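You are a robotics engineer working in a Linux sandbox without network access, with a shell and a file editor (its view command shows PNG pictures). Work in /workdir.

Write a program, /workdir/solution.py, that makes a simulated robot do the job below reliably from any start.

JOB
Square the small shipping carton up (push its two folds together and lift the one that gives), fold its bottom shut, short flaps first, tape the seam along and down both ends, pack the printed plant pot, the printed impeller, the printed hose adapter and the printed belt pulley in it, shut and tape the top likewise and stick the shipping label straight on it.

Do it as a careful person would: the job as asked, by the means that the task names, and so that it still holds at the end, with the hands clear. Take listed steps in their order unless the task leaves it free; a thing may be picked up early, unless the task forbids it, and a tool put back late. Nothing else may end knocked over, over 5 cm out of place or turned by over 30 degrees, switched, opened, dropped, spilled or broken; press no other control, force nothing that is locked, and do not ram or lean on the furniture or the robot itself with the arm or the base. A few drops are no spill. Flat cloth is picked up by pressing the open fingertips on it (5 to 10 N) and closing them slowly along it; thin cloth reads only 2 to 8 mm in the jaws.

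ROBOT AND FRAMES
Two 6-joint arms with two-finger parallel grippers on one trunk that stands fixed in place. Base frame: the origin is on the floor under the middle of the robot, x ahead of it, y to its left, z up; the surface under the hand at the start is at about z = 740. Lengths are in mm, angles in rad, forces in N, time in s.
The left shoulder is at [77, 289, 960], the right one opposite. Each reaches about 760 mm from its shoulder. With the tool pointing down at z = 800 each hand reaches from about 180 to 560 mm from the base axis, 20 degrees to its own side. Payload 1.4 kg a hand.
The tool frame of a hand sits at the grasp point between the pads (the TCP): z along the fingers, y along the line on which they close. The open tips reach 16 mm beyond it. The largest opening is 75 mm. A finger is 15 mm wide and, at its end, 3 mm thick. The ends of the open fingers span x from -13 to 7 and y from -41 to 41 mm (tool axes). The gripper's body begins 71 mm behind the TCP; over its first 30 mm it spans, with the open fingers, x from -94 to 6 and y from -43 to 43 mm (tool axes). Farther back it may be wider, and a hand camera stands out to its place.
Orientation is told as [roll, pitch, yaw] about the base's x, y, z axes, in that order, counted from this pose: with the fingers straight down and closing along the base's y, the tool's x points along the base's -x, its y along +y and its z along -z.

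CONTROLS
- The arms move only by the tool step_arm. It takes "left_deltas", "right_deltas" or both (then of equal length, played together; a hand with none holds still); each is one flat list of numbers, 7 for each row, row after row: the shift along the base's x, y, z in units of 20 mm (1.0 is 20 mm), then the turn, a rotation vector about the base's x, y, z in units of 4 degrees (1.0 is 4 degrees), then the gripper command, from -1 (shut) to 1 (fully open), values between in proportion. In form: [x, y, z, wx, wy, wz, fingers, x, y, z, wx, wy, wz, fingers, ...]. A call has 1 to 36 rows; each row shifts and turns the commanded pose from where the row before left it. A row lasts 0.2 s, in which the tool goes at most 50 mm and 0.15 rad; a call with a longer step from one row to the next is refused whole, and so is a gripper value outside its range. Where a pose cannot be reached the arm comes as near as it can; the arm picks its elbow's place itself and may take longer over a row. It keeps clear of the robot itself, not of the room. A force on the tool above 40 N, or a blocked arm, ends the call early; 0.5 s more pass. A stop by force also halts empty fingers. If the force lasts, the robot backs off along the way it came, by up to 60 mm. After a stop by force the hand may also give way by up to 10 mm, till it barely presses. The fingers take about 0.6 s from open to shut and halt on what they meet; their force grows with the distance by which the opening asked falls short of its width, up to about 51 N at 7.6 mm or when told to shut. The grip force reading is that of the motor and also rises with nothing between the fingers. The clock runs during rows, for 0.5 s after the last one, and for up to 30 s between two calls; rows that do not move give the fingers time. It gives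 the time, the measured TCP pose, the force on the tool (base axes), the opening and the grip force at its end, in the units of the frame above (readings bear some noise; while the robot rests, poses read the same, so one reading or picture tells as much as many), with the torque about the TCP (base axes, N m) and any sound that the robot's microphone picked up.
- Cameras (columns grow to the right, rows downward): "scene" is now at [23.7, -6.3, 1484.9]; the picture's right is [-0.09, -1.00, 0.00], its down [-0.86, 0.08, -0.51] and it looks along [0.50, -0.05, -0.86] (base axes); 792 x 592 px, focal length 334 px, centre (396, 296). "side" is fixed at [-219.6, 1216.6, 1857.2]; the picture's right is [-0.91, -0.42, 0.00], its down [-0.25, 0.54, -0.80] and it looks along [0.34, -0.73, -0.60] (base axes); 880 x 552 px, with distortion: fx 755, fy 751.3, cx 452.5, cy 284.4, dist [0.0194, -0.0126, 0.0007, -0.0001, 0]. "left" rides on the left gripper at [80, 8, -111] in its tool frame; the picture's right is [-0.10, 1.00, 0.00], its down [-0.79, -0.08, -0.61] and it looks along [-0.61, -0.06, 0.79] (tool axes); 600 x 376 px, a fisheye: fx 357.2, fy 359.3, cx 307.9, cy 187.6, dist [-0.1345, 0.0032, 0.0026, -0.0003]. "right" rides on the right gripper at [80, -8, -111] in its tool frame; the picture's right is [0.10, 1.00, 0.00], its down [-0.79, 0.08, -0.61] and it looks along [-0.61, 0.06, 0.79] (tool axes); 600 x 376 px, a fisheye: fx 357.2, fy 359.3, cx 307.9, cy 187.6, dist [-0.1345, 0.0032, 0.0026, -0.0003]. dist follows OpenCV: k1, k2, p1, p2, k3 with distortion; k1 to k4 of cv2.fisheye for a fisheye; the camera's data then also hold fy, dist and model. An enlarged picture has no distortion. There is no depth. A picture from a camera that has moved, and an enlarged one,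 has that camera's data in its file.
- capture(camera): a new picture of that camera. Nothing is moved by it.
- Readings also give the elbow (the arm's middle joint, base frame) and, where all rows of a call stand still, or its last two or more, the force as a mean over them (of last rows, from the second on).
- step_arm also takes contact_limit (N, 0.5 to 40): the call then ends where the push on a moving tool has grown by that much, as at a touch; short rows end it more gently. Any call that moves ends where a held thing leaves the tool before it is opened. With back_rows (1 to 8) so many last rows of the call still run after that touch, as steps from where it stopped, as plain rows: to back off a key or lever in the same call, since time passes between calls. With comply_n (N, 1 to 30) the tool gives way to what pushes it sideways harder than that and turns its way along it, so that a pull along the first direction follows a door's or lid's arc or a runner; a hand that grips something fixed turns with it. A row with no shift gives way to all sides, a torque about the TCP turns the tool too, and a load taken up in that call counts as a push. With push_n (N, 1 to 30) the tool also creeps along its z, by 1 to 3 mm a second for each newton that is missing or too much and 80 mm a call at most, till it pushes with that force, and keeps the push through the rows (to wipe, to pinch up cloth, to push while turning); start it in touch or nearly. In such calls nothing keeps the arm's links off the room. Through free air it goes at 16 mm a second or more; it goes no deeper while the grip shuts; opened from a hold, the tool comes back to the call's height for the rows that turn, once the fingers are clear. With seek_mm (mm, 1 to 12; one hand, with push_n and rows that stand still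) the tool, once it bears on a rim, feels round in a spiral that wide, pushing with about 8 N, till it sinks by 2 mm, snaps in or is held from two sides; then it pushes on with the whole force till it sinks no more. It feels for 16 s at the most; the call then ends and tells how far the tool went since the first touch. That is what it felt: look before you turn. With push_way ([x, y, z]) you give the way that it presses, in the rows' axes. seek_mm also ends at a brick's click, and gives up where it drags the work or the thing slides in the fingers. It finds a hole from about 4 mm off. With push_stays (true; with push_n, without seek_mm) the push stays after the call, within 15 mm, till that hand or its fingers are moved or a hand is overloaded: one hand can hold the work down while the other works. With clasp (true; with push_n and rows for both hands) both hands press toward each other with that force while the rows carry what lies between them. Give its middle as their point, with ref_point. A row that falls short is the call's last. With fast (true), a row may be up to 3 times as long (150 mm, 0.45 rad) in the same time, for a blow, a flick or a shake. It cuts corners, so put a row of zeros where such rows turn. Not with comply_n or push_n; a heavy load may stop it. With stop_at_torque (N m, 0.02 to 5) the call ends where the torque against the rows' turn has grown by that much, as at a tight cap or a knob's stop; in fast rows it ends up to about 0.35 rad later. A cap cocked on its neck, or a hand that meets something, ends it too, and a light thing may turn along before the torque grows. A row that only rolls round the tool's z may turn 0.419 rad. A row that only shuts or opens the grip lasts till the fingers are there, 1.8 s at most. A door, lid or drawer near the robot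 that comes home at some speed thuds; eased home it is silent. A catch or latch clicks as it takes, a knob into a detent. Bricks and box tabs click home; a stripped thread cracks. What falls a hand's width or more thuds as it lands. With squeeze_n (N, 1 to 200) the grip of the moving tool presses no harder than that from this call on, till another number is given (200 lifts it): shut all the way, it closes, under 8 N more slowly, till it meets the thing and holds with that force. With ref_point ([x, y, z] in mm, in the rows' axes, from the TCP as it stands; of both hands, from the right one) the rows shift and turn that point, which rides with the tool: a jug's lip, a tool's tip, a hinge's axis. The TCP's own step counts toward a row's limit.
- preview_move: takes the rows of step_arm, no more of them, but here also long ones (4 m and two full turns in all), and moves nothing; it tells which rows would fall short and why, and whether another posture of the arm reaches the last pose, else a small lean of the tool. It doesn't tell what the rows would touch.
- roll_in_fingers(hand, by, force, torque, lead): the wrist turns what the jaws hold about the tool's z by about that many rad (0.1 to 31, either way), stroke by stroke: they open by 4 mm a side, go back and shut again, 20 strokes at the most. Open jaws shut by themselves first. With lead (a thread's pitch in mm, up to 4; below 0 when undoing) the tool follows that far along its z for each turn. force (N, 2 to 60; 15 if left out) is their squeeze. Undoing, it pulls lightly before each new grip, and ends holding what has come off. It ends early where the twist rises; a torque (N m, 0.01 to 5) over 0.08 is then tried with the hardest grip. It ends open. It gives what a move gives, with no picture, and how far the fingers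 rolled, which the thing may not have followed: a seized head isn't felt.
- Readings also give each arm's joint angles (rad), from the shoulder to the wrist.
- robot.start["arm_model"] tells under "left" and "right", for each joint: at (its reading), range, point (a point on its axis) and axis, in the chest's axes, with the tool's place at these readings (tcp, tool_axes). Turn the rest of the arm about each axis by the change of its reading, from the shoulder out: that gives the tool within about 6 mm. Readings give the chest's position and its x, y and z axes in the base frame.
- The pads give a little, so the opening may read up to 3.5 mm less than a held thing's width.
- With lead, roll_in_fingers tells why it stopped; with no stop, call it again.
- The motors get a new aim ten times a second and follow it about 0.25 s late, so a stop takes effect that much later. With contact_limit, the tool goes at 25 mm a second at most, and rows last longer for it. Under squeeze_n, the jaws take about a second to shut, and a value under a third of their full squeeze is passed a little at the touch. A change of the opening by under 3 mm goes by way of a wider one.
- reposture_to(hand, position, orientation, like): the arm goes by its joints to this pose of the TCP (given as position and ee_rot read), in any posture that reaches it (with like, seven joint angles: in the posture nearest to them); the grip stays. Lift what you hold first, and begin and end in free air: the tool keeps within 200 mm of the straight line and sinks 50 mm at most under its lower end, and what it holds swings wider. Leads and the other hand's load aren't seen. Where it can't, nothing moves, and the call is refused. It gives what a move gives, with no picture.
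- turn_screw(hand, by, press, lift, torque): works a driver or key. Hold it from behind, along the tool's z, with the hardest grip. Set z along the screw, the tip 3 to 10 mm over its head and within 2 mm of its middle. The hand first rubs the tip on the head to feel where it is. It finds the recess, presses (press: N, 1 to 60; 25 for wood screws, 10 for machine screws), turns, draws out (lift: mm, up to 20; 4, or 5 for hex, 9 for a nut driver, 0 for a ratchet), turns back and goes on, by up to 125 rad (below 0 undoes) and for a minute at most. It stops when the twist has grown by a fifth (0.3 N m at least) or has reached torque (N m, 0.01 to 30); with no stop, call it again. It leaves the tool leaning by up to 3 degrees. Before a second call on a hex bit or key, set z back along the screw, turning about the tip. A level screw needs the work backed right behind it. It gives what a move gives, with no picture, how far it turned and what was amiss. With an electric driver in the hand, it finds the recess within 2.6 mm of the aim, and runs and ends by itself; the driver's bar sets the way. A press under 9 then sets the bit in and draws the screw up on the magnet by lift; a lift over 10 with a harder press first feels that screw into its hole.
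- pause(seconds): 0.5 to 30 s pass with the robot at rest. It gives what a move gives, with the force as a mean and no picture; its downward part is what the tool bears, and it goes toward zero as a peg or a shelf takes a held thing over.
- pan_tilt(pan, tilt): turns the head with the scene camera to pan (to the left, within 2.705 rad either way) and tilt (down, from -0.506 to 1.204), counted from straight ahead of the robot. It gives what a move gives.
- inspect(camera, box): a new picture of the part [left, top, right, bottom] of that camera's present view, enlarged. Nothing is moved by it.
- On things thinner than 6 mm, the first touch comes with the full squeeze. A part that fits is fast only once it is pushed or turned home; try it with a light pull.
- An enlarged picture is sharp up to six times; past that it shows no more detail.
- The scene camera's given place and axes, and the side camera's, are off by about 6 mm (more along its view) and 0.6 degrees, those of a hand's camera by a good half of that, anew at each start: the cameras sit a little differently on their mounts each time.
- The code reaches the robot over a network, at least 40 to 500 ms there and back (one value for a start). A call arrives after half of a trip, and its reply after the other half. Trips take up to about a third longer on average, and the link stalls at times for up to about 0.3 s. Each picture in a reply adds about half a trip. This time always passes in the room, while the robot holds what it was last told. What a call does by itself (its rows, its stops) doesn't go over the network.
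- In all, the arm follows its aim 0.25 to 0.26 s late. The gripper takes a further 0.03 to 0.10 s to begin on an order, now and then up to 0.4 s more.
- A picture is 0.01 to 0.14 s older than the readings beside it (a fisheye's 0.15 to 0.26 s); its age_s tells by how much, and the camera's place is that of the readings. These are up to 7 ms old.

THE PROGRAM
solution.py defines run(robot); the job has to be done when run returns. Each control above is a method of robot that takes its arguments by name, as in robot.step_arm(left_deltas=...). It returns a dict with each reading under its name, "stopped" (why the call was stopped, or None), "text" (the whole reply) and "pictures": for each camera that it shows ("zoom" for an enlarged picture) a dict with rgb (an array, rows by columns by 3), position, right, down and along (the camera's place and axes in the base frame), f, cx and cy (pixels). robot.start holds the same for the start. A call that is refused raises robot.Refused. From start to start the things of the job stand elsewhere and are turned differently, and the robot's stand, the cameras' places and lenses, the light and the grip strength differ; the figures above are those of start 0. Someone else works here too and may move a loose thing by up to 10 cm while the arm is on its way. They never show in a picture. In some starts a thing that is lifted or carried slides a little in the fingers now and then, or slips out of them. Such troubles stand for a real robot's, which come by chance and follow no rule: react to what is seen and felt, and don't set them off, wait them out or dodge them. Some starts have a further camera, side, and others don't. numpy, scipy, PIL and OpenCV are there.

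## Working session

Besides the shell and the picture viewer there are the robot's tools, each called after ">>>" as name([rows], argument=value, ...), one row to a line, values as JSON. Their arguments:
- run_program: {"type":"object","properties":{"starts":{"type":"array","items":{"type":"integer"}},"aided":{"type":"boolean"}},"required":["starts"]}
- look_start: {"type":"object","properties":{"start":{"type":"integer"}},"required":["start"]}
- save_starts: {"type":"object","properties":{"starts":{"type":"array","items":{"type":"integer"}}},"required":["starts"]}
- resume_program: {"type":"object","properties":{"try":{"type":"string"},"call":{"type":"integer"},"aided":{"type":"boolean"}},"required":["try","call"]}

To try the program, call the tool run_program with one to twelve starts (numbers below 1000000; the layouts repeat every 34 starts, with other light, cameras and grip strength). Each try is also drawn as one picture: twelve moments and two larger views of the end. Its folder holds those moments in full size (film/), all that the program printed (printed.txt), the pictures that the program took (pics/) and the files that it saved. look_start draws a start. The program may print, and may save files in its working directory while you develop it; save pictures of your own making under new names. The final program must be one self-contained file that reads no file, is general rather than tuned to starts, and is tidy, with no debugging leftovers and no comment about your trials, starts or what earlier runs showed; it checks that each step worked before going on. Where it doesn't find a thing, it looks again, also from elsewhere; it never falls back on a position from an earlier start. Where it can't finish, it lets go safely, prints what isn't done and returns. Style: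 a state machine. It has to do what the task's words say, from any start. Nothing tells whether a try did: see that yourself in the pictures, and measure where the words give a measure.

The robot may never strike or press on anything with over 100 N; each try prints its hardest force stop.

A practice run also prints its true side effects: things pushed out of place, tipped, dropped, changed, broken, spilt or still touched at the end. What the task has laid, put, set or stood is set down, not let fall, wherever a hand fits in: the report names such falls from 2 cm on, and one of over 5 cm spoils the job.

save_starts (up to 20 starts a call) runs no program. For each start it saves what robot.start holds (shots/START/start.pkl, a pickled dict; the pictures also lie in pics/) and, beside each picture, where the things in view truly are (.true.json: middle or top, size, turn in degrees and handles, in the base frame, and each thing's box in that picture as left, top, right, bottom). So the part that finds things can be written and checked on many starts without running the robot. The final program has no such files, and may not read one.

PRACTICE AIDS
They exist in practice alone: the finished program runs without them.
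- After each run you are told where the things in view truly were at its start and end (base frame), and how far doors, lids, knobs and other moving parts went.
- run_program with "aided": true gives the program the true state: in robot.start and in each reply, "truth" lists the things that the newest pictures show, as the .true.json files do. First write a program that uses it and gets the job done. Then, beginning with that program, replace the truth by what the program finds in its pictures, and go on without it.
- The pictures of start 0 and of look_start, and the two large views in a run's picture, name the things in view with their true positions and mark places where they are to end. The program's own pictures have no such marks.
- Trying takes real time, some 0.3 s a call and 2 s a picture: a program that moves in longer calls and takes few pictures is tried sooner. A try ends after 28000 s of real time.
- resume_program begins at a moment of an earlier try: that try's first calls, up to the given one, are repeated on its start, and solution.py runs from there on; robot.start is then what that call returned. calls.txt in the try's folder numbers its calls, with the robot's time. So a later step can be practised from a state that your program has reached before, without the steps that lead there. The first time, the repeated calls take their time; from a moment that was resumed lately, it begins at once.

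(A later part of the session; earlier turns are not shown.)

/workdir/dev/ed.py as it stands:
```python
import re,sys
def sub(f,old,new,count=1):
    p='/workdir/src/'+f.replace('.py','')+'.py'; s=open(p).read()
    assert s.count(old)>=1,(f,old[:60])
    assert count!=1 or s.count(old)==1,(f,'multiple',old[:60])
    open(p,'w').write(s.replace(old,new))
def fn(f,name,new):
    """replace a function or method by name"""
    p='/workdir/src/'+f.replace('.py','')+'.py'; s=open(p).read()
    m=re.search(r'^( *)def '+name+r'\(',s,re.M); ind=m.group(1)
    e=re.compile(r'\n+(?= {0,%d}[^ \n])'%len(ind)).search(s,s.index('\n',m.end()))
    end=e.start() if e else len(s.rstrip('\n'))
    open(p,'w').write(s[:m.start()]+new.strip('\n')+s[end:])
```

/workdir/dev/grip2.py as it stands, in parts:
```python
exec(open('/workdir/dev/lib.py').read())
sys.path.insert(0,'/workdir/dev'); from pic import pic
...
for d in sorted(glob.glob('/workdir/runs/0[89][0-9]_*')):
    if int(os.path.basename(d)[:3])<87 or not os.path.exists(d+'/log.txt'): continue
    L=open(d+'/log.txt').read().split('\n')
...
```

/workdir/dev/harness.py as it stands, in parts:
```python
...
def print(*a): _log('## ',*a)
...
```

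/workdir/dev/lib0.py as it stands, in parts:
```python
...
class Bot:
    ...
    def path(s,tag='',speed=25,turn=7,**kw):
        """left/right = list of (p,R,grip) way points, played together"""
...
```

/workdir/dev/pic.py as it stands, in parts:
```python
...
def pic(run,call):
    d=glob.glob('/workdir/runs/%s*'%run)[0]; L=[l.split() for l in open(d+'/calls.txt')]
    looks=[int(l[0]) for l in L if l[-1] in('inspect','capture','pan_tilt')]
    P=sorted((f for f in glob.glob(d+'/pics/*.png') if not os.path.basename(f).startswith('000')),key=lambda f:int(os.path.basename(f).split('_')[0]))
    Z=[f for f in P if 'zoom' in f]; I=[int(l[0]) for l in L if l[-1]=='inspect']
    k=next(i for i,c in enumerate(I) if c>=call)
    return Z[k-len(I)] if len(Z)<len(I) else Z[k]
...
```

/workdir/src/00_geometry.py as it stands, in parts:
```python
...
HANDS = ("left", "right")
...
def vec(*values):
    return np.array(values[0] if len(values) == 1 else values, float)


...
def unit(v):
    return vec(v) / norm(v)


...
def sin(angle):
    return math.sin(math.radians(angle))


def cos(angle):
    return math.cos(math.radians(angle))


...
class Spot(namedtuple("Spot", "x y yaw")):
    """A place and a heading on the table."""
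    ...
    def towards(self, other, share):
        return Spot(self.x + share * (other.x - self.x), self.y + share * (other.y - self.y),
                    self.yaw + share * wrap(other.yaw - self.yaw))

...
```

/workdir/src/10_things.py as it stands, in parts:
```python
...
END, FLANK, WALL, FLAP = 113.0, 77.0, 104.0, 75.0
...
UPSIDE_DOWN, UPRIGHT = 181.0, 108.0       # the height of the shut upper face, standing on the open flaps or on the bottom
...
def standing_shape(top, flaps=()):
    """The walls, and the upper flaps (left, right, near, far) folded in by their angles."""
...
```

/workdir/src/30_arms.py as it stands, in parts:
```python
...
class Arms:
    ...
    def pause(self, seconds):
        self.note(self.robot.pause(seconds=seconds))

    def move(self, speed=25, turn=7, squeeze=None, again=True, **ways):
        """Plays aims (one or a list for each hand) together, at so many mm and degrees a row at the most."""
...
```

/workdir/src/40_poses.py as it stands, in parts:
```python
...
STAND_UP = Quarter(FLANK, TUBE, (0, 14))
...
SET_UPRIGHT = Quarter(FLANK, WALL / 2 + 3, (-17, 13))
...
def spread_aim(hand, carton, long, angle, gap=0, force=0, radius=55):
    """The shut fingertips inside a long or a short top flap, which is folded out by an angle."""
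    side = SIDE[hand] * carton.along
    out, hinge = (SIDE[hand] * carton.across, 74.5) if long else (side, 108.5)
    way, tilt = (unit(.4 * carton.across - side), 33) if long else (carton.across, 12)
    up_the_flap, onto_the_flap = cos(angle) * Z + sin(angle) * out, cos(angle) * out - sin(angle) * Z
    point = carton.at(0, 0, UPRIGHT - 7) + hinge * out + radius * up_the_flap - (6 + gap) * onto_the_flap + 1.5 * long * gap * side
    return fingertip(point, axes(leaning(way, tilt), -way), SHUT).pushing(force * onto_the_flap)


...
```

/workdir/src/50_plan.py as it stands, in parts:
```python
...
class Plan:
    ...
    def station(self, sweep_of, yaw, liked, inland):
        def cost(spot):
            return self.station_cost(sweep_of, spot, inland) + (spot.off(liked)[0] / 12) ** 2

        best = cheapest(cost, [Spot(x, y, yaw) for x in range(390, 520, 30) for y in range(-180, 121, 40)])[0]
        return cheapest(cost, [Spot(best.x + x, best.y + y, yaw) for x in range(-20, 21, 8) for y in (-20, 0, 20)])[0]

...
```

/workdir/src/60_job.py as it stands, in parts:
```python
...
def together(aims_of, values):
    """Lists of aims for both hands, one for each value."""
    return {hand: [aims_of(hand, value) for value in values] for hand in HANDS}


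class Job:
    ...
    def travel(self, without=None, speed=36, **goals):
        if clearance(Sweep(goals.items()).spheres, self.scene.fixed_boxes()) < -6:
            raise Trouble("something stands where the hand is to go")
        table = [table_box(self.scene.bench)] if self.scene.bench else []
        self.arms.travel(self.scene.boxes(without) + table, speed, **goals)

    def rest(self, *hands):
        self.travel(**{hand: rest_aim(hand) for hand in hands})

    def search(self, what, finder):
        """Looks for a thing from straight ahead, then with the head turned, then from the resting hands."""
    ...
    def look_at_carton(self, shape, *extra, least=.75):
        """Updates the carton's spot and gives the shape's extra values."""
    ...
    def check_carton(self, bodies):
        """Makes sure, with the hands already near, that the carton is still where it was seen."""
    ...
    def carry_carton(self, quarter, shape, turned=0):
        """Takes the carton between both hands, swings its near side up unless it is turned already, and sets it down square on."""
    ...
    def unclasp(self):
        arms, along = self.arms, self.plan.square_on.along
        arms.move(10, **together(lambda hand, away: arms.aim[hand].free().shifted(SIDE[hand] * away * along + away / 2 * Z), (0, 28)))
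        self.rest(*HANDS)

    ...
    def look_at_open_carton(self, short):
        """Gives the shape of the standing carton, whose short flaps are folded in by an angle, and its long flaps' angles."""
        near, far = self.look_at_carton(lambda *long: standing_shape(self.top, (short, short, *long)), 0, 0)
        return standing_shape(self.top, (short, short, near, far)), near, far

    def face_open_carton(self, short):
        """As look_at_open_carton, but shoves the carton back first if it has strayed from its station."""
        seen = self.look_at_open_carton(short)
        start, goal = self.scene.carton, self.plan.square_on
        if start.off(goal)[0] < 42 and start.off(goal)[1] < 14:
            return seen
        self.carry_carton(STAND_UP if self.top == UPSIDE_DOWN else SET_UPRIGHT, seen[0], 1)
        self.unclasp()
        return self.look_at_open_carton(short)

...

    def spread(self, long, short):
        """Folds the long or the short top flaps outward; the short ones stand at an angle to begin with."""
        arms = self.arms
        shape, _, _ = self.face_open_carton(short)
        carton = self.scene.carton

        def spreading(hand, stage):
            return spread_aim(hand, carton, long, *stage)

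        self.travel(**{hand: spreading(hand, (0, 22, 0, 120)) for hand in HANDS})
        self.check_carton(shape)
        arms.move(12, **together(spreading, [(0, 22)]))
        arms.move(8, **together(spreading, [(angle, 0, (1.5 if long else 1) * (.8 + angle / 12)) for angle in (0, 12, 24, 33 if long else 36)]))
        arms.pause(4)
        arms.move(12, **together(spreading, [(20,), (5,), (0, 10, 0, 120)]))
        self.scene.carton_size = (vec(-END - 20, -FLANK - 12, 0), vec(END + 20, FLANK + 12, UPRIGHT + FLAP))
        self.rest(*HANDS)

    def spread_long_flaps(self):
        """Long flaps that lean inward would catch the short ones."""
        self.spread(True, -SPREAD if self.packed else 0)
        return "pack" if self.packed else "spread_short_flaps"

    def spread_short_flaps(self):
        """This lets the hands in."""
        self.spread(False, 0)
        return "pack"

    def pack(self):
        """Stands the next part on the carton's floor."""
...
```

```bash
cd /workdir; cat > /tmp/e.py <<'E'
import sys; sys.path.insert(0,'/workdir/dev')
from ed import *
sub('40_poses','''    way, tilt = (unit(.4 * carton.across - side), 33) if long else (carton.across, 12)''','''    way, tilt = (unit(.4 * carton.across - side), 40) if long else (carton.across, 12)''')
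sub('40_poses','''(6 + gap) * onto_the_flap + 1.5 * long * gap * side''','''(6 + gap) * onto_the_flap + 8 * long * side''')
fn('60_job','spread','''    def spread(self, long, short):
        """Folds the long or the short top flaps outward, and draws the carton to its station by them.

        The short flaps stand at an angle to begin with.
        """
        arms, goal, most = self.arms, self.plan.square_on, 33 if long else 36
        shape, near, far = self.look_at_open_carton(short)
        carton = self.scene.carton

        def spreading(hand, stage):
            return spread_aim(hand, carton, long, *stage)

        def pressing(angle):
            return angle, 0, (1.5 if long else 1) * (.8 + angle / 12)

        self.travel(**{hand: spreading(hand, (0, 18, 0, 120)) for hand in HANDS})
        self.check_carton(shape)
        arms.move(12, **together(spreading, [(0, 18)]))
        arms.move(8, **together(spreading, [pressing(angle) for angle in (0, 12, 24, most)]))
        self.look_at_carton(lambda angle: standing_shape(UPRIGHT, (short, short, angle, angle) if long else (angle, angle, near, far)), -25)
        seen, start = self.scene.carton, carton
        carton = Spot(*(vec(start) + vec(goal) - vec(seen)))
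        arms.move(6, 3, **together(lambda hand, share: spread_aim(hand, start.towards(carton, share), long, *pressing(most)), (.3, .6, 1)))
        self.scene.carton = goal
        arms.pause(2.5)
        arms.move(12, **together(spreading, [(20,), (5,), (0, 10, 0, 120)]))
        self.scene.carton_size = (vec(-END - 20, -FLANK - 12, 0), vec(END + 20, FLANK + 12, UPRIGHT + FLAP))
        self.rest(*HANDS)
''')
sub('60_job','''        self.carry_carton(STAND_UP if self.top == UPSIDE_DOWN else SET_UPRIGHT, seen[0], 1)
        self.unclasp()
''','''        if self.top == UPRIGHT:
            self.spread(True, short)
        else:
            self.carry_carton(STAND_UP, seen[0], 1)
            self.unclasp()
''')
sub('60_job','''        """As look_at_open_carton, but shoves the carton back first if it has strayed from its station."""''','''        """As look_at_open_carton, but brings the carton back first if it has strayed from its station."""''')
E
python3 /tmp/e.py; grep -n -B2 -A32 "^def fit_carton" src/20_vision.py; ./mk none
```

```text
319-
320-
321:def fit_carton(view, guess, shape, extra=(), reach=0):
322-    """Fits shape(*extra) to the picture near a guess; gives its spot, the extra values and the fit's quality."""
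323-    match = Match(view, lambda v: [[Spot(*v[:3]).put(body) for body in shape(*v[3:])]], view.evidence(view.colour("card"), view.colour("black")))
324-    shifts = np.arange(-reach, reach + 1, 25) if reach else (-18, 0, 18)
325-    guesses = [(guess.x + x, guess.y + y, guess.yaw + yaw, *extra) for x in shifts for y in shifts for yaw in ((-20, 0, 20) if reach else (0,))]
326-    values = match.best(guesses, (8, 8, 4) + (8,) * len(extra))
327-    return Spot(*values[:3]), values[3:], match.quality(values) - match.spill(values)
328-
329-
330-def find_posture(view, guess, depth, height):
331-    """About where the squared carton is, and which way up, by where its dark inside or its tape shows."""
332-    spot, _, quality = fit_carton(view, guess, lambda: [corners((-END, -depth / 2, 0), (END, depth / 2, height))], (), 100)
333-    top = view.silhouette([spot.put(corners((-95, -65, height), (95, 65, height)))]) & view.seen > 0
334-    near = view.silhouette([spot.put(corners((-95, depth / 2, 20), (95, depth / 2, 150)))]) & view.seen > 0
335-    if quality < .6 or min(top.sum(), near.sum()) < 100:
336-        raise Trouble("the carton was not found")
337-    _, saturation, value = view.hsv
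338-    shades = [np.percentile(value[face], 12) / np.percentile(value[face], 90) for face in (top, near)]
339-    stripes = [np.percentile(saturation[face], 88) - np.percentile(saturation[face], 25) for face in (top, near)]
340-    if shades[0] < .55:
341-        return spot, "open"
342-    return spot, "upside down" if stripes[0] > .11 else "backwards" if stripes[1] > .11 and shades[1] > .72 else "lying"
343-
344-
345-def taped_share(view, carton, top):
346-    """The share of the seam on which the deeper colour of the tape shows."""
347-    view.colour()
348-    lines = [[(along, across, top - 3) for along in range(-95, 96, 5)] for across in (-54, 0, 54)]
349-    near, seam, far = np.nan_to_num(view.sample(view.hsv[1], carton.put(lines)))
350-    return float((seam > np.median([near, far]) + .1).mean())
351-
352-
353-class Eyes:
10:24:11
```

>>> resume_program(try="109_start0", call=232, aided=true)

```text
start 0: the program ran to its end; ended at 1282 s after 389 calls; force stops 1, the hardest at 40 N; side effects: none; picture: runs/111_start0/film.png
truly, at the start (base frame, mm): small shipping carton middle [407.0, -21.0, 742.0], turned -72.0 degrees; printed plant pot middle [387.0, 366.0, 764.0], turned 66.0 degrees; small shipping carton inside top [364.0, -34.0, 818.0], turned -72.0 degrees; printed impeller middle [389.0, 205.0, 753.0], turned 149.0 degrees; printed hose adapter middle [301.0, -304.0, 759.0], turned -127.0 degrees; printed belt pulley middle [286.0, -426.0, 751.0], turned -105.0 degrees; shipping label middle [524.0, 278.0, 815.0], turned -57.0 degrees; small shipping carton back bottom flap middle [368.0, -191.0, 751.0], turned to 0.0 degrees (shut 90.0, open 0.0); small shipping carton front bottom flap middle [322.0, -48.0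, 742.0], turned to 0.0 degrees (shut 90.0, open 0.0); small shipping carton left bottom flap middle [315.0, -13.0, 748.0], turned to 0.0 degrees (shut 90.0, open 0.0); small shipping carton back wall middle [453.0, -163.0, 751.0], turned to 178.0 degrees (shut 90.0, open 0.0); small shipping carton left wall middle [396.0, 13.0, 748.0], turned to 2.0 degrees (shut 90.0, open 0.0); small shipping carton left top flap middle [477.0, 39.0, 748.0], turned to 0.0 degrees (shut 90.0, open 0.0); small shipping carton back top flap middle [537.0, -136.0, 751.0], turned to 0.0 degrees (shut 90.0, open 0.0); small shipping carton front top flap middle [491.0, 7.0, 742.0], turned to 0.0 degrees (shut 90.0, open 0.0); label feeder middle [546.0, 292.0, 777.0], turned -57.0 degrees
truly, at the end (base frame, mm): small shipping carton middle [513.0, -25.0, 792.0], turned -41.0 degrees; printed plant pot middle [464.0, -108.0, 767.0], turned 44.0 degrees; printed impeller middle [525.0, -112.0, 760.0], turned -122.0 degrees; printed hose adapter middle [454.0, -47.0, 766.0], turned 43.0 degrees; printed belt pulley middle [396.0, -50.0, 758.0], turned 91.0 degrees; shipping label middle [449.0, -94.0, 847.0], turned -132.0 degrees; small shipping carton back top flap middle [441.0, -115.0, 843.0], turned to 90.5 degrees (shut 90.0, open 0.0)
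truly, parts that move: small shipping carton back bottom flap turns from 90 (shut) to 0 (open) degrees: 0 at the start, 0 to 90 on the way, 90 at the end; small shipping carton front bottom flap turns from 90 (shut) to 0 (open) degrees: 0 at the start, 0 to 90.7 on the way, 90 at the end; small shipping carton left bottom flap turns from 90 (shut) to 0 (open) degrees: 0 at the start, 0 to 101.2 on the way, 89.7 at the end; small shipping carton back wall turns from 90 (shut) to 0 (open) degrees: 178 at the start, 92 to 178 on the way, 92 at the end; small shipping carton left wall turns from 90 (shut) to 0 (open) degrees: 2 at the start, 2 to 88 on the way, 88 at the end; small shipping carton left top flap turns from 90 (shut) to 0 (open) degrees: 0 at the start, -15 to 156.1 on the way, 94.6 at the end; small shipping carton back top flap turns from 90 (shut) to 0 (open) degrees: 0 at the start, -29.9 to 90.7 on the way, 90.5 at the end; small shipping carton front top flap turns from 90 (shut) to 0 (open) degrees: 0 at the start, -16.7 to 89.9 on the way, 89.8 at the end
```

```bash
cd /workdir; ./sm 111; ./lf 111 | grep -v "tra |" | cut -c1-190 | head -150
```

```text
=== 111_start0: spl sps pack ! pack pack ! pack pack pack pack C S L tape reL tape ct rg rg fl sl sm end 
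    #257 ##  pack: the impeller was not under the hand
    #302    ! stopped in row 2 (right hand): the force on the tool passed its limit at 40 N (the readings are from after the stop); the commanded pose is now t
    #303 ##  pack: the move ended early: stopped in row 2 (right hand): the force on the tool passed its limit at 40 N (the readings are from after the stop); 
    #620 ##  The job is done.
=== /workdir/runs/111_start0
resumed /workdir/runs/110_start0/snap_232_spread_long_flaps.pkl 0.0 spread_long_flaps
== spread_long_flaps call 232
   > fit_carton #233 416,-23,86 [ 3.1 -0.8] q0.98 | C 492,-26,792 y-95.0 t90 lt=0 rt=0
   > fit_carton #236 415,-24,85 [] q0.99 | C 492,-26,792 y-95.0 t90 bt=1 bw=92 fb=90 ft=0 lb=101 lt=0 lw=88 rb=93 rt=0 rw=88
#237 506s spread:775 spr |l 469,-18,896 e2,1,0 F0,0,2 |r 361,-29,902 e-3,-2,6 F1,0,2
#238 510s spread:776 spr |l 502,-27,891 e-13,-4,1 F-11,2,3 |r 317,-26,891 e1,-2,0 F8,0,1
   > fit_carton #239 414,-26,82 [-16.4] q0.98 | C 491,-34,792 y-98.0 t90 bb=89 bt=-29 bw=92 fb=90 ft=-16 lb=100 lt=0 lw=88 rt=0 rw=88
#240 512s spread:780 spr |l 506,-19,891 e-10,-15,1 F-2,-4,4 |r 319,-35,890 e1,-4,0 F4,0,1
#242 518s spread:783 spr |l 478,-5,954 e3,1,-7 F2,0,-1 |r 355,-28,962 e-5,0,1 F-2,0,-2
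== spread_short_flaps call 244
   > fit_carton #245 420,-19,91 [-0.7 -6.3] q0.98 | C 497,-17,792 y-91.0 t90
   > fit_carton #248 420,-21,89 [] q1.00 | C 497,-17,792 y-91.0 t90
#249 534s spread:775 spr |l 419,65,892 e0,0,-4 F2,-2,1 |r 418,-104,902 e-3,0,6 F1,0,2
#250 537s spread:776 spr |l 418,107,889 e0,-10,0 F-7,-2,1 |r 418,-151,893 e-4,4,4 F2,6,3
   > fit_carton #251 418,-14,88 [-24.7] q0.99 | C 496,-12,792 y-92.0 t90
#252 538s spread:780 spr |l 416,105,889 e4,-6,0 F6,-7,4 |r 419,-154,892 e-4,7,3 F-2,3,1
#254 545s spread:783 spr |l 415,68,961 e1,1,0 F-7,5,-4 |r 418,-118,964 e-4,0,3 F5,2,1
== pack call 255
   > fit_carton #256 421,-15,90 [ 3.9 -5.8] q0.95 | C 497,-11,792 y-90.0 t90
   > refine_part #259 impeller 420,172,0 from 346,232,0 | 420,176,753 y-176.0 t0
##  pack: the impeller was not under the hand
== recover call 259
#261 557s draw_back:120 dra |l 348,231,860 e-2,-1,-3 F-2,3,-3 w74.5
== pack call 267
   > fit_carton #268 421,-15,90 [ 6.4 -5.9] q0.95 | C 497,-11,792 y-90.0 t90
   > refine_part #271 impeller 422,161,0 from 414,173,0 | 420,176,753 y-176.0 t0
   > refine_part #279 impeller 420,164,0 from 422,161,0 | 420,176,753 y-176.0 t0
#281 581s pick:284 fin |l 421,154,749 e2,0,0 F4,0,-1 w48.8
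#282 582s pick:285 pic |l 418,154,814 e-2,0,-5 F1,0,-3 w48.8
#284 591s pack:812 set |l 429,-87,951 e0,-2,3 F9,-6,4 w48.8
   > fit_carton #285 420,-17,90 [] q0.96 | C 497,-11,792 y-90.0 t90
#286 596s pack:815 pac |l 446,-107,778 e1,2,2 F-7,5,1 w48.5
#287 596s set_down:295 set |l 447,-108,773 e2,1,5 F4,-1,1 w48.5
#290 599s set_down:297 set |l 448,-109,764 e3,0,-1 F-6,4,1 w48.8
#291 600s set_down:300 fin |l 446,-109,764 e1,1,-1 F0,0,-1 w60.8
   > parts [('plan', '387,366,764', 0), ('impe', '457,-83,762', 2), ('hose', '301,-304,759', 0), ('belt', '286,-426,751', 0)] C 510,-17,792 y-89.0 t90
#293 604s pack:819 pac |l 430,-84,947 e1,1,-3 F-4,2,-3 w60.8
== pack call 294
   > fit_carton #295 433,-22,91 [ 3.9 -5.7] q0.93 | C 510,-17,792 y-89.0 t90 lt=-1 rt=-10
   > refine_part #298 belt pulley 289,-426,0 from 286,-425,0 | 286,-426,751 y-105.0 t0
   ! stopped in row 2 (right hand): the force on the tool passed its limit at 40 N (the readings are from after the stop); the commanded pose is now the measured one
##  pack: the move ended early: stopped in row 2 (right hand): the force on the tool passed its limit at 40 N (the readings are from after the stop); the commanded pose is now the measured o
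== recover call 303
#305 624s draw_back:120 dra |r 288,-428,785 e-2,1,-3 F1,0,-2 w75.0
== pack call 311
   > fit_carton #312 434,-22,91 [ 5.4 -5.2] q0.93 | C 510,-17,792 y-89.0 t90 lt=-1 rt=-10
   > refine_part #315 belt pulley 289,-426,0 from 286,-425,0 | 286,-426,751 y-105.0 t0
   > refine_part #324 belt pulley 294,-427,0 from 289,-426,0 | 286,-426,751 y-105.0 t0
#327 651s pick:284 fin |r 299,-434,738 e1,0,0 F0,0,1 w44.5
#328 652s pick:285 pic |r 297,-435,806 e-2,1,-2 F-2,1,-3 w44.5
#330 660s pack:812 set |r 439,49,953 e1,-2,-2 F-3,-2,-2 w44.5
   > fit_carton #331 433,-23,91 [] q0.93 | C 510,-17,792 y-89.0 t90 bt=-14 bw=92 fb=90 ft=-5 lb=98 lt=-1 lw=88 rb=92 rt=-10 rw=88
#332 665s pack:815 pac |r 408,69,780 e1,-2,1 F5,2,0 w44.5
#333 666s set_down:295 set |r 409,69,773 e2,-2,2 F1,0,2 w44.5
#337 670s set_down:297 set |r 411,72,751 e3,1,-1 F1,-1,-2 w44.5
#338 671s set_down:300 fin |r 411,72,751 e3,1,-1 F2,1,0 w56.5
   > parts [('plan', '387,366,764', 0), ('impe', '449,-69,762', 1), ('hose', '301,-304,759', 0), ('belt', '403,66,760', 1)] C 502,0,794 y-87.0 t90
#340 675s pack:819 pac |r 438,49,948 e-1,0,-5 F2,1,-1 w56.5
== pack call 341
   > fit_carton #342 426,-8,94 [13.7 -4.9] q0.93 | C 502,0,794 y-87.0 t90
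   > refine_part #345 hose adapter 296,-304,0 from 301,-304,0 | 301,-304,759 y-127.0 t0
   > refine_part #354 hose adapter 300,-303,0 from 296,-304,0 | 301,-304,759 y-127.0 t0
#356 697s pick:284 fin |r 304,-306,746 e1,0,1 F1,0,0 w49.0
#357 698s pick:285 pic |r 304,-306,813 e0,-1,-3 F0,0,-3 w49.0
#359 705s pack:812 set |r 436,27,951 e1,-1,-1 F4,2,1 w49.0
   > fit_carton #360 426,-9,94 [] q0.92 | C 502,0,794 y-87.0 t90
#361 709s pack:815 pac |r 447,28,796 e-2,-1,1 F-6,-5,-1 w49.0
#362 711s set_down:295 set |r 450,32,774 e1,2,3 F6,5,0 w49.0
#365 713s set_down:297 set |r 448,30,761 e-1,0,0 F-6,-4,0 w49.0
#366 715s set_down:300 fin |r 450,30,762 e1,0,1 F-3,-2,0 w61.0
   > parts [('plan', '387,366,764', 0), ('impe', '450,-63,761', 1), ('hose', '447,38,767', 0), ('belt', '405,72,759', 0)] C 505,6,792 y-87.0 t90
#368 719s pack:819 pac |r 436,27,949 e0,0,-4 F10,6,3 w61.0
== pack call 369
   > fit_carton #370 428,-3,94 [ 4.5 -5.6] q0.93 | C 505,6,792 y-87.0 t90
   > refine_part #373 plant pot 399,365,0 from 390,369,0 | 387,366,764 y66.0 t0
   > refine_part #381 plant pot 396,366,0 from 399,365,0 | 387,366,764 y66.0 t0
#384 740s pick:284 fin |l 397,366,766 e-3,1,2 F-2,0,0 w50.2
#385 742s pick:285 pic |l 396,367,830 e-2,2,-5 F0,-1,-2 w50.2
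#387 748s pack:812 set |l 437,-31,968 e1,3,0 F-3,2,-2 w50.2
   > fit_carton #388 428,-3,94 [] q0.93 | C 505,6,792 y-87.0 t90
#389 752s pack:815 pac |l 405,-32,816 e0,2,-5 F5,-4,-1 w50.2
#390 754s set_down:295 set |l 407,-34,790 e2,-1,3 F2,-1,1 w50.2
#393 757s set_down:297 set |l 407,-34,774 e1,0,0 F3,-3,0 w50.2
#394 758s set_down:300 fin |l 407,-34,774 e1,0,0 F1,-1,0 w62.2
   > parts [('plan', '409,-17,768', 2), ('impe', '450,-63,761', 1), ('hose', '446,37,767', 0), ('belt', '404,72,759', 0)] C 503,6,794 y-87.0 t90
#396 762s pack:819 pac |l 436,-31,965 e-1,0,-4 F2,-2,1 w62.2
== pack call 397
== crease_short_flaps call 397
   > fit_carton #398 427,-3,94 [ 5.9 -4.7] q0.91 | C 503,6,794 y-87.0 t90
   > fit_carton #400 427,-3,94 [] q0.91 | C 503,6,794 y-87.0 t90
#401 772s crease_sho:549 cre |l 419,141,882 e1,2,0 F-8,-2,-1 |r 438,-118,836 e4,-1,0 F-4,-1,1
#402 775s crease_sho:552 cre |l 426,85,883 e4,10,3 F-4,6,2
#403 777s crease_sho:552 cre |l 426,62,840 e3,7,7 F0,-1,6
#404 780s crease_sho:556 cre |l 418,147,890 e1,0,0 F0,-1,0 |r 438,-139,836 e2,0,0 F-1,1,0
#405 782s crease_sho:549 cre |l 419,113,838 e-1,2,2 F1,2,1 |r 438,-146,879 e2,-2,-3 F2,-2,1
#406 785s crease_sho:552 cre |r 437,-91,880 e5,-11,0 F-4,-5,1
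#407 787s crease_sho:552 cre |r 436,-68,837 e5,-6,4 F0,0,5
#408 790s crease_sho:556 cre |l 419,135,835 e1,1,-1 F-1,0,0 |r 441,-151,891 e4,1,1 F-7,2,-1
== fold_short_flaps call 408
#409 792s fold_short:563 fol |l 420,108,896 e0,0,0 F-6,2,-2 |r 435,-112,894 e1,2,-2 F5,-1,-1
#410 796s fold_short:564 fol |l 423,85,795 e2,-2,2 F-7,2,2 |r 436,-95,795 e3,-3,2 F-3,2,2
#412 815s fold_short:568 fol |l 424,66,867 e1,1,-3 F1,-1,-1 |r 433,-69,868 e2,2,-2 F4,2,-2
#413 816s fold_short:569 fol |l 423,110,913 e3,0,-2 F3,-2,1 |r 434,-115,911 e0,0,-4 F2,1,-2
== fold_long_flaps call 414
   > fit_carton #415 430,5,94 [-14.9  -4.8] q0.97 | C 506,13,793 y-86.0 t90
   > fit_carton #417 430,4,94 [] q0.98 | C 506,13,793 y-86.0 t90
#418 826s fold_long_:587 fol |l 504,78,888 e1,2,2 F-8,0,1 w49.8
#419 828s fold_long_:588 fin |l 504,78,888 e1,1,1 F0,0,1 w2.5
#420 833s draw_carto:575 dra |l 448,22,891 e1,0,5 F-1,4,4 w2.5
   > fit_carton #421 454,-78,140 [-14.   -3.9] q0.98 | C 502,-18,793 y-40.0 t90 bb=89 bt=-14 bw=92 fb=90 ft=-3 lb=89 lt=94 lw=88 rb=89 rt=97
#423 841s fold_near_:618 fol |l 446,20,889 e-1,-3,3 F1,3,7 w2.5 |r 465,-122,886 e3,1,-2 F-7,-3,3
#424 844s fold_near_:618 fol |l 448,23,889 e1,1,3 F-2,1,7 w2.5 |r 476,-113,841 e7,1,-7 F4,1,6
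#425 850s fold_long_:606 fol |l 423,-7,858 e-2,3,4 F-7,6,15 w2.8
#427 857s fold_long_:609 fol |l 433,-1,877 e1,0,3 F-2,1,1 w2.5
#428 858s fold_long_:610 fin |l 433,-2,876 e1,-1,2 F-1,0,0
#429 860s fold_long_:611 fol |l 367,21,898 e2,-2,-1 F4,-4,-4
#432 872s hold_long_:632 hol |l 419,-14,893 e2,-1,5 F0,-1,2 w59.5
#433 876s hold_long_:633 hol |l 399,-30,852 e0,5,3 F-3,2,10 w59.5
#434 878s hold_long_:635 hol |l 396,-30,849 e-2,5,0 F0,-1,18 w59.5 |r 471,-114,846 e1,-1,-6 F0,-1,-2
#435 880s hold_long_:638 hol |r 467,-141,907 e2,1,-5 F-8,0,-3
== tape call 436
   > fit_carton #437 456,-78,139 [] q0.97 | C 506,-20,792 y-41.0 t90 bt=90 bw=92 fb=90 ft=86 lb=89 lt=94 lw=88 rb=89 rt=97 rw=88
   > refine_grip #457 lean [0.  4.6 0. ] roller [  3.3 -18.    0. ]
#458 914s tape:698 tap |r 623,-201,963 e1,0,3 F6,-1,-5
#459 918s tape:700 pre |l 397,-30,849 e-2,4,0 F-3,4,21 w59.5 |r 611,-192,963 e-1,0,3 F2,-5,-1
#460 920s tape:700 pre |l 397,-30,849 e-2,4,0 F-2,4,20 w59.5 |r 611,-192,993 e-1,-1,-1 F11,-5,-5
#461 924s tape:701 tap |l 395,-30,849 e-3,5,0 F-1,3,18 w59.5 |r 618,-197,1003 e2,1,7 F-2,0,-4
#462 926s tape:702 tap |r 597,-178,1039 e4,0,3 F0,-2,-7
#463 930s tape:707 pre |r 594,-180,1015 e-5,-5,-12 F-3,0,5
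#464 931s tape:707 pre |r 595,-180,1015 e-1,-4,-1 F-4,0,9
#465 934s tape:707 pre |r 559,-145,1018 e22,-12,-2 F0,-1,3
#466 938s tape:711 tap |l 369,-9,914 e1,0,-3 F1,0,-2 w59.5
#468 947s tape:713 pre |r 461,-64,1023 e7,-11,-4 F1,-2,6
#469 951s tape:713 pre |r 380,7,1010 e4,-10,-2 F1,-1,5
#470 955s tape:713 pre |r 318,62,979 e5,-10,-1 F1,-4,4
#471 961s tape:715 tap |r 270,107,942 e3,0,6 F0,-1,-1
#475 970s tape:720 tap |l 423,-22,851 e-1,2,-5 F-3,2,13 |r 279,95,936 e1,-4,3 F-7,1,-2
#476 972s tape:721 pre |r 282,95,937 e3,-5,4 F-7,4,-4
#477 974s tape:721 pre |r 292,86,903 e2,-4,3 F-6,6,-1
#478 977s tape:723 tap |r 285,96,912 e4,0,3 F1,-2,-6
#479 980s tape:724 tap |l 423,4,893 e-3,2,-6 F0,-2,-3
   ! heard: snap
#481 988s tape:726 tap |r 300,80,1053 e4,1,6 F-1,0,-6
== refold_long_flaps call 489
   > fit_carton #490 461,-84,139 [67.1] q0.98 | C 511,-25,792 y-41.0 t90 bt=90
#492 1019s refold_lon:655 ref |r 474,-128,843 e-4,-9,-5 F-6,0,3
#494 1024s hold_long_:632 hol |l 414,-28,883 e-1,2,4 F1,-2,2 w59.8
#495 1028s hold_long_:633 hol |l 395,-32,851 e-12,8,2 F1,2,10 w59.8
#496 1030s hold_long_:635 hol |l 394,-31,848 e-13,9,-1 F0,1,19 w59.8 |r 477,-124,846 e0,-5,-6 F3,0,0
```

View /workdir/runs/111_start0/film.png

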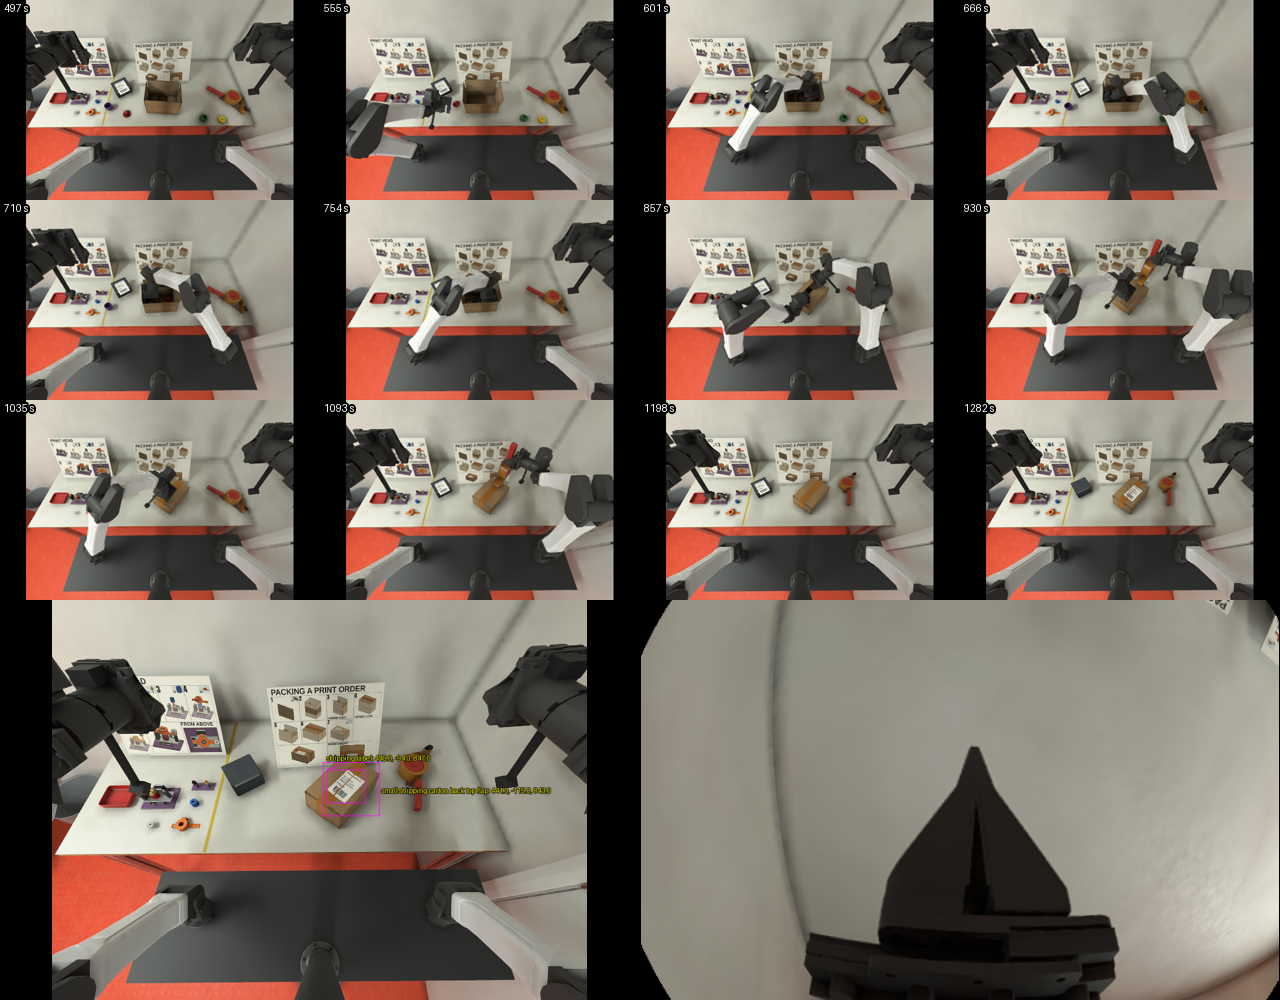

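```bash
cd /workdir; cat > dev/tp.py <<'E'
import sys,glob,re,math,numpy as np
# tp.py runs...: the taping passes in the carton's frame
for r in sys.argv[1:]:
  for d in sorted(glob.glob('/workdir/runs/%s*'%r)):
    L=open(d+'/log.txt').read().split('\n'); on=False
    for i,l in enumerate(L):
        if l.startswith('== tape'): on=True; yaw=None; out=[]; print(d.split('/')[-1],l[8:],end=' '); continue
        if not on: continue
        if l.startswith('=='): on=False; print('\n   '+' '.join(out),'->',l[3:12]); continue
        m=re.search(r'fit_carton #\d+ (-?\d+),(-?\d+),(-?\d+)',l)
        if m and yaw is None:
            yaw=math.radians(float(m[3])); t=np.array([math.cos(yaw),math.sin(yaw),0]); n=np.array([t[1],-t[0],0]); print(m[1],m[2],m[3],end=' ')
        if 'refine_grip' in l: print(l[l.index('lean'):],end=' ')
        if 'snap' in l: out.append('SNAP')
        elif 'heard: rip' in l: out.append('~')
        if l.startswith('##'): out.append(l[:60])
        m=re.match(r'#(\d+) \d+s tape:\d+ (pre|tap)',l)
        if m:
            s=''
            for h,e in re.findall(r'\|(l|r) [-\d,]+ e([-\d,]+)',l):
                e=np.array(eval(e),float); s+=('L%d'%(e@t) if h=='l' else '(%d,%d,%d)'%(e@t,e@n,e[2]))
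            out.append(('p' if m[2]=='pre' else '')+s)
E
python3 dev/tp.py 109 111
```

```text
109_start0 call 144 450 -79 140 lean [0. 5. 0.] roller [  6.  -15.7  -0. ] 
   (1,-1,4) ~ pL1(1,-2,3) ~ pL1(1,-3,-4) L4(0,0,6) (0,0,4) ~ p(3,-10,-14) p(1,-5,-1) ~ p(-16,-2,-1) L-1 ~ p(-5,-6,-5) ~ p(-5,-8,-1) ~ p(-4,-6,1) (0,0,8) L-1(-5,-6,10) ~ p(-7,-8,6) p(-6,-9,2) ~ p(-3,-3,10) (0,-2,7) L0 SNAP (1,0,10) -> check_tap
109_start10 call 188 451 -86 136 
   ##  tape: the right hand cannot reach [ 602. -410.  831.] -> recover c
109_start10 call 196 451 -86 137 
   ##  tape: the right hand cannot reach [ 602. -410.  831.] -> recover c
109_start10 call 204 451 -86 137 
   ##  tape: the right hand cannot reach [ 602. -410.  831.] -> recover c
109_start10 call 212 451 -87 137 
   ##  tape: the right hand cannot reach [ 602. -410.  831.] -> recover c
109_start10 call 220 
    -> stopped
109_start11 call 138 457 -80 133 lean [0.  2.6 0. ] roller [1.7 2.8 0. ] 
   (-4,3,0) ~ pL3(9,-1,3) pL3(1,1,-1) ~ pL5(4,-1,-4) ~ L5(-4,5,6) (-5,3,1) ~ p(0,-8,-14) ~ p(0,-3,-1) ~ p(-18,4,1) L-1 ~ p(-13,5,5) ~ p(-11,2,4) ~ p(-12,0,0) (-6,3,4) ~ L1(-7,0,3) p(-13,-1,3) p(-9,-1,2) ~ p(-4,4,7) (-7,1,0) L0 SNAP (-4,5,3) -> check_tap
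109_start15 call 187 454 -78 133 lean [0.  3.3 0. ] roller [-13.9   4.2   0. ] 
   (-4,5,2) pL0(14,-1,6) pL2(3,1,2) ~ pL12(9,-2,-2) pL22(10,0,6) L3(-19,4,6) (-3,2,3) p(3,-15,-23) p(2,-7,-2) SNAP p(-35,6,8) p(-33,4,0) L0 p(-5,7,16) p(-2,0,-1) SNAP p(-7,0,11) p(-7,-3,1) p(-10,-8,4) (4,5,5) L2(-18,-11,9) p(-19,-14,5) p(-8,-9,2) ~ p(0,0,10) (0,2,4) L2 SNAP (3,6,5) -> refold_lo
109_start15 call 252 461 -77 135 lean [0.  2.7 0. ] roller [-13.2   6.5   0. ] 
   (-4,4,4) ~ pL5(14,1,9) pL5(3,3,4) ~ pL12(6,0,1) pL17(4,3,5) L8(-12,7,8) (-2,4,5) p(0,-9,-15) p(0,-4,-2) SNAP p(-24,6,5) L0 ~ p(-6,7,14) p(-2,0,0) ~ p(-4,2,9) p(-2,0,1) ~ p(-1,-4,1) (0,5,9) L4(-13,-6,10) ~ p(-14,-9,7) ~ p(-9,-7,5) ~ p(-2,-1,14) (0,3,7) L2 SNAP (3,3,8) -> refold_lo
109_start15 call 317 472 -79 140 lean [0.  1.9 0. ] roller [ 1.8 14.1 -0. ] 
   (-5,1,6) ~ pL9(9,0,10) pL10(2,0,8) ~ pL28(15,-4,3) pL52(24,0,17) ##  tape: the roller did not bear on the carton -> recover c
109_start15 call 360 501 -91 138 lean [0. 2. 0.] roller [-12.    9.1  -0. ] 
   (-6,-1,2) pL48(101,-22,20) pL58(113,-24,-9) ##  tape: the roller did not bear on the carton -> recover c
109_start15 call 396 452 -163 119 
   ##  tape: something stands where the hand is to go -> recover c
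109_start15 call 410 
   ##  Not done: tape its bottom; pack the parts; fold its top  -> end done
109_start16 call 187 443 -79 137 lean [0.  0.6 0. ] roller [ 2.4 13.4 -0. ] 
   (-4,0,2) pL2(18,-6,5) pL2(4,-2,2) ~ pL5(3,-5,-4) ~ L6(-2,0,6) (-2,-1,3) ~ p(-2,-8,-7) p(-1,-5,-1) ~ p(-19,0,2) L0 ~ p(-11,-1,8) ~ p(-8,-4,0) ~ p(-8,-8,3) p(-10,-12,-2) (-1,-2,6) SNAP L1(-1,-6,6) p(-9,-11,-1) p(-8,-12,-1) ~ p(-5,-7,12) (-4,-3,4) L0 SNAP (-1,-1,5) -> refold_lo
109_start16 call 251 461 -82 146 lean [0.  0.7 0. ] roller [ 0.9 14.   0. ] 
   (-5,-4,2) pL10(19,-9,6) pL10(3,-7,-1) ~ pL12(1,-6,-5) ~ L13(-4,-3,7) (-5,-3,3) ~ p(-4,-8,-6) p(-4,-6,0) ~ p(-23,0,1) L-1 ~ p(-15,-2,6) p(-12,-6,0) ~ p(-10,-4,6) p(-7,-9,-3) SNAP (-3,0,6) ~ L0(0,0,9) p(-10,-7,4) p(-7,-7,2) ~ p(-2,0,11) (-2,0,6) L0 SNAP (-3,0,7) -> refold_lo
109_start16 call 322 443 -84 140 lean [0.  0.7 0. ] roller [ 0.6 15.  -0. ] 
   (-6,-4,3) pL7(20,-11,8) pL8(3,-8,1) ~ pL9(2,-8,-1) ~ L9(-6,-3,8) (-6,-2,4) ~ p(-5,-8,-6) ~ p(-22,-3,1) L-2 ~ p(-13,-3,7) p(-11,-5,0) p(-9,-7,3) p(-8,-12,-3) SNAP (-3,-2,8) L-2(-2,-5,7) p(-9,-9,4) p(-8,-9,2) ~ p(-2,0,12) (-3,-1,5) L-1 SNAP (-2,-1,7) -> refold_lo
109_start16 call 385 459 -85 147 lean [0.  0.2 0. ] roller [ 1.1 15.5  0. ] 
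   (-5,-6,4) pL7(20,-10,8) pL8(3,-8,0) ~ pL8(2,-9,-3) ~ L9(-4,-3,10) (-4,-3,6) ~ p(-6,-7,-5) ~ p(-19,-4,1) L-3 ~ p(-11,-5,6) ~ p(-10,-6,5) p(-6,-11,-2) SNAP (-1,-2,6) ~ L0(0,-3,7) p(-8,-11,2) p(-6,-11,2) ~ p(-3,-5,12) (-2,-4,5) L-2 SNAP (0,0,7) -> refold_lo
109_start17 call 196 449 -84 140 lean [0.  2.2 0. ] roller [-2.2 -2.2 -0. ] 
   (-2,1,1) ~ pL0(7,-1,4) pL0(1,0,0) ~ pL2(3,-1,-3) ~ L3(-5,1,6) (-2,0,3) ~ p(0,-4,-12) p(-1,-2,0) ~ p(-17,4,1) L0 ~ p(-9,1,4) ~ p(-4,-1,4) ~ p(-3,-3,0) ~ (2,1,6) L2(-6,-7,8) ~ p(-8,-8,7) p(-7,-7,2) ~ p(-1,-2,11) (0,0,5) L2 SNAP (1,1,7) -> check_tap
109_start2 call 176 432 -84 139 lean [0.  0.4 0. ] roller [ 0.1  2.8 -0. ] 
   (-1,1,5) ~ pL1(4,-1,6) ~ pL2(2,0,0) L2(-3,1,9) (-1,0,5) ~ p(-1,-7,-15) p(-1,-3,-2) ~ p(-23,4,1) L0 ~ p(-9,-1,0) ~ p(-5,-1,3) ~ p(-7,-5,2) (0,2,8) L0(-6,-1,11) ~ p(-11,-3,8) p(-8,-3,8) ~ p(-3,0,11) (-2,1,6) L0 SNAP (0,4,8) -> check_tap
109_start3 call 170 469 -50 142 lean [ 0.  -0.6  0. ] roller [ 4.2 18.4  0. ] 
   (-4,-2,2) ~ pL4(15,-6,5) pL4(0,-2,-1) ~ pL4(0,-4,-5) L6(-2,-1,7) (-2,-3,0) ~ p(-1,-8,-14) p(0,-4,-1) ~ p(-20,1,1) L1 ~ p(-9,-2,5) ~ p(-7,-5,3) p(-8,-11,-1) (0,-2,6) L0(-4,-7,7) p(-10,-9,6) p(-9,-10,5) p(-5,-7,11) SNAP (-1,-3,2) L0 (0,-1,5) -> check_tap
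109_start4 call 190 424 -79 138 lean [0.  2.5 0. ] roller [ 1.4 -9.2 -0. ] 
   (-2,1,2) ~ pL2(0,0,3) ~ pL2(0,0,-4) L4(0,2,5) (-2,2,4) ~ p(-1,-5,-14) p(-2,-2,-1) ~ p(-22,6,1) ~ L1 ~ p(-9,1,1) ~ p(-6,0,2) ~ p(-7,-2,1) ~ (0,5,7) ~ L-1(-4,0,7) p(-8,-3,7) p(-7,-2,3) ~ p(-2,1,10) (-3,1,4) L0 SNAP (-1,6,6) -> check_tap
109_start8 call 166 446 -77 139 lean [0.  1.9 0. ] roller [ 0.5  5.2 -0. ] 
   (-3,1,3) ~ pL1(6,-1,5) pL1(2,0,2) ~ pL2(1,-1,-2) L5(-5,4,6) (-4,2,2) ~ p(-3,-5,-13) p(-2,-1,-1) ~ p(-19,5,2) L0 ~ p(-12,5,6) ~ p(-5,2,4) ~ p(-7,-2,0) (0,4,5) L0(-8,-4,6) ~ p(-14,-7,4) ~ p(-6,-4,1) ~ p(-2,1,8) (-1,2,2) L1 SNAP (-1,6,3) -> check_tap
111_start0 call 436 456 -78 139 lean [0.  4.6 0. ] roller [  3.3 -18.    0. ] 
   (0,0,3) ~ pL4(0,0,3) ~ pL4(0,-1,-1) L5(0,2,7) (-3,2,3) ~ p(0,-7,-12) p(-1,-3,-1) ~ p(-24,5,-2) L0 ~ p(-12,-3,-4) ~ p(-9,-4,-2) ~ p(-10,-4,-1) (-2,1,6) ~ L2(-3,-2,3) p(-5,-1,4) SNAP p(-4,-1,3) (-3,2,3) L3 SNAP (-2,3,6) -> refold_lo
111_start0 call 498 462 -84 139 lean [0.  3.5 0. ] roller [  5.2 -21.4  -0. ] 
   (-2,0,3) ~ pL15(-1,-2,5) ~ pL15(0,-3,-4) L16(-1,1,9) (-4,1,3) ~ p(0,-10,-14) p(-1,-5,-1) ~ p(-26,1,-1) L1 ~ p(-13,-5,-5) ~ p(-8,-4,-1) ~ p(-8,-5,-1) (-3,0,6) ~ L3(-1,0,4) p(-2,0,4) ~ p(-1,2,8) SNAP (-2,0,3) L3 SNAP (-2,3,7) -> check_tap
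```

```bash
cd /workdir; cat dev/pic.py; cat > dev/ct.sh <<'E'
#!/bin/bash
# ct.sh run : montage of the close-ups after each taping
cd /workdir; F=""
for r in "$@"; do for d in runs/${r}*; do for c in $(grep -A0 '^== \(check_tape\|refold_long\)' $d/log.txt | awk '{print $4}'); do f=$(python3 dev/pic.py $(basename $d) $((c+1))); [ -n "$f" ] && F="$F $f" && echo -n "$(basename $d):$c "; done; done; done
python3 dev/mont.py view/a.png ${C:-4} ${S:-0.5} $F
E
chmod +x dev/ct.sh; dev/ct.sh 109 111; cat dev/mont.py
```

```text
# pic.py run call -> name of the picture taken by that call (or the next one)
import sys,glob,os,re
def pic(run,call):
    d=glob.glob('/workdir/runs/%s*'%run)[0]; L=[l.split() for l in open(d+'/calls.txt')]
    looks=[int(l[0]) for l in L if l[-1] in('inspect','capture','pan_tilt')]
    P=sorted((f for f in glob.glob(d+'/pics/*.png') if not os.path.basename(f).startswith('000')),key=lambda f:int(os.path.basename(f).split('_')[0]))
    Z=[f for f in P if 'zoom' in f]; I=[int(l[0]) for l in L if l[-1]=='inspect']
    k=next(i for i,c in enumerate(I) if c>=call)
    return Z[k-len(I)] if len(Z)<len(I) else Z[k]
if __name__=='__main__':
    a=sys.argv[1:]; print(*[pic(r,int(c)) for r,c in zip(a[::2],a[1::2])])
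109_start0:197 109_start11:193 109_start15:243 109_start15:308 109_start16:242 109_start16:305 109_start16:313 109_start16:376 109_start16:438 109_start16:445 109_start17:187 109_start17:249 109_start2:229 109_start3:225 109_start4:243 109_start8:220 111_start0:489 111_start0:550 import sys, cv2, numpy as np
def montage(files, out, cols=3, crop=None, scale=1.0, labels=None):
    ims=[]
    for i,f in enumerate(files):
        im=cv2.imread(f) if isinstance(f,str) else f
        if crop: im=im[crop[1]:crop[3],crop[0]:crop[2]]
        im=cv2.resize(im,None,fx=scale,fy=scale,interpolation=cv2.INTER_AREA if scale<1 else cv2.INTER_CUBIC)
        t=labels[i] if labels else (f.split('/')[-1] if isinstance(f,str) else str(i))
        cv2.putText(im,str(t),(4,16),cv2.FONT_HERSHEY_SIMPLEX,0.5,(255,0,255),2)
        ims.append(im)
    h=max(i.shape[0] for i in ims); w=max(i.shape[1] for i in ims)
    rows=(len(ims)+cols-1)//cols
    M=np.zeros((rows*h,cols*w,3),np.uint8)
    for k,im in enumerate(ims):
        M[(k//cols)*h:(k//cols)*h+im.shape[0],(k%cols)*w:(k%cols)*w+im.shape[1]]=im
    cv2.imwrite(out,M)
if __name__=='__main__':
    montage(sys.argv[4:],sys.argv[1],int(sys.argv[2]),scale=float(sys.argv[3]))
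```

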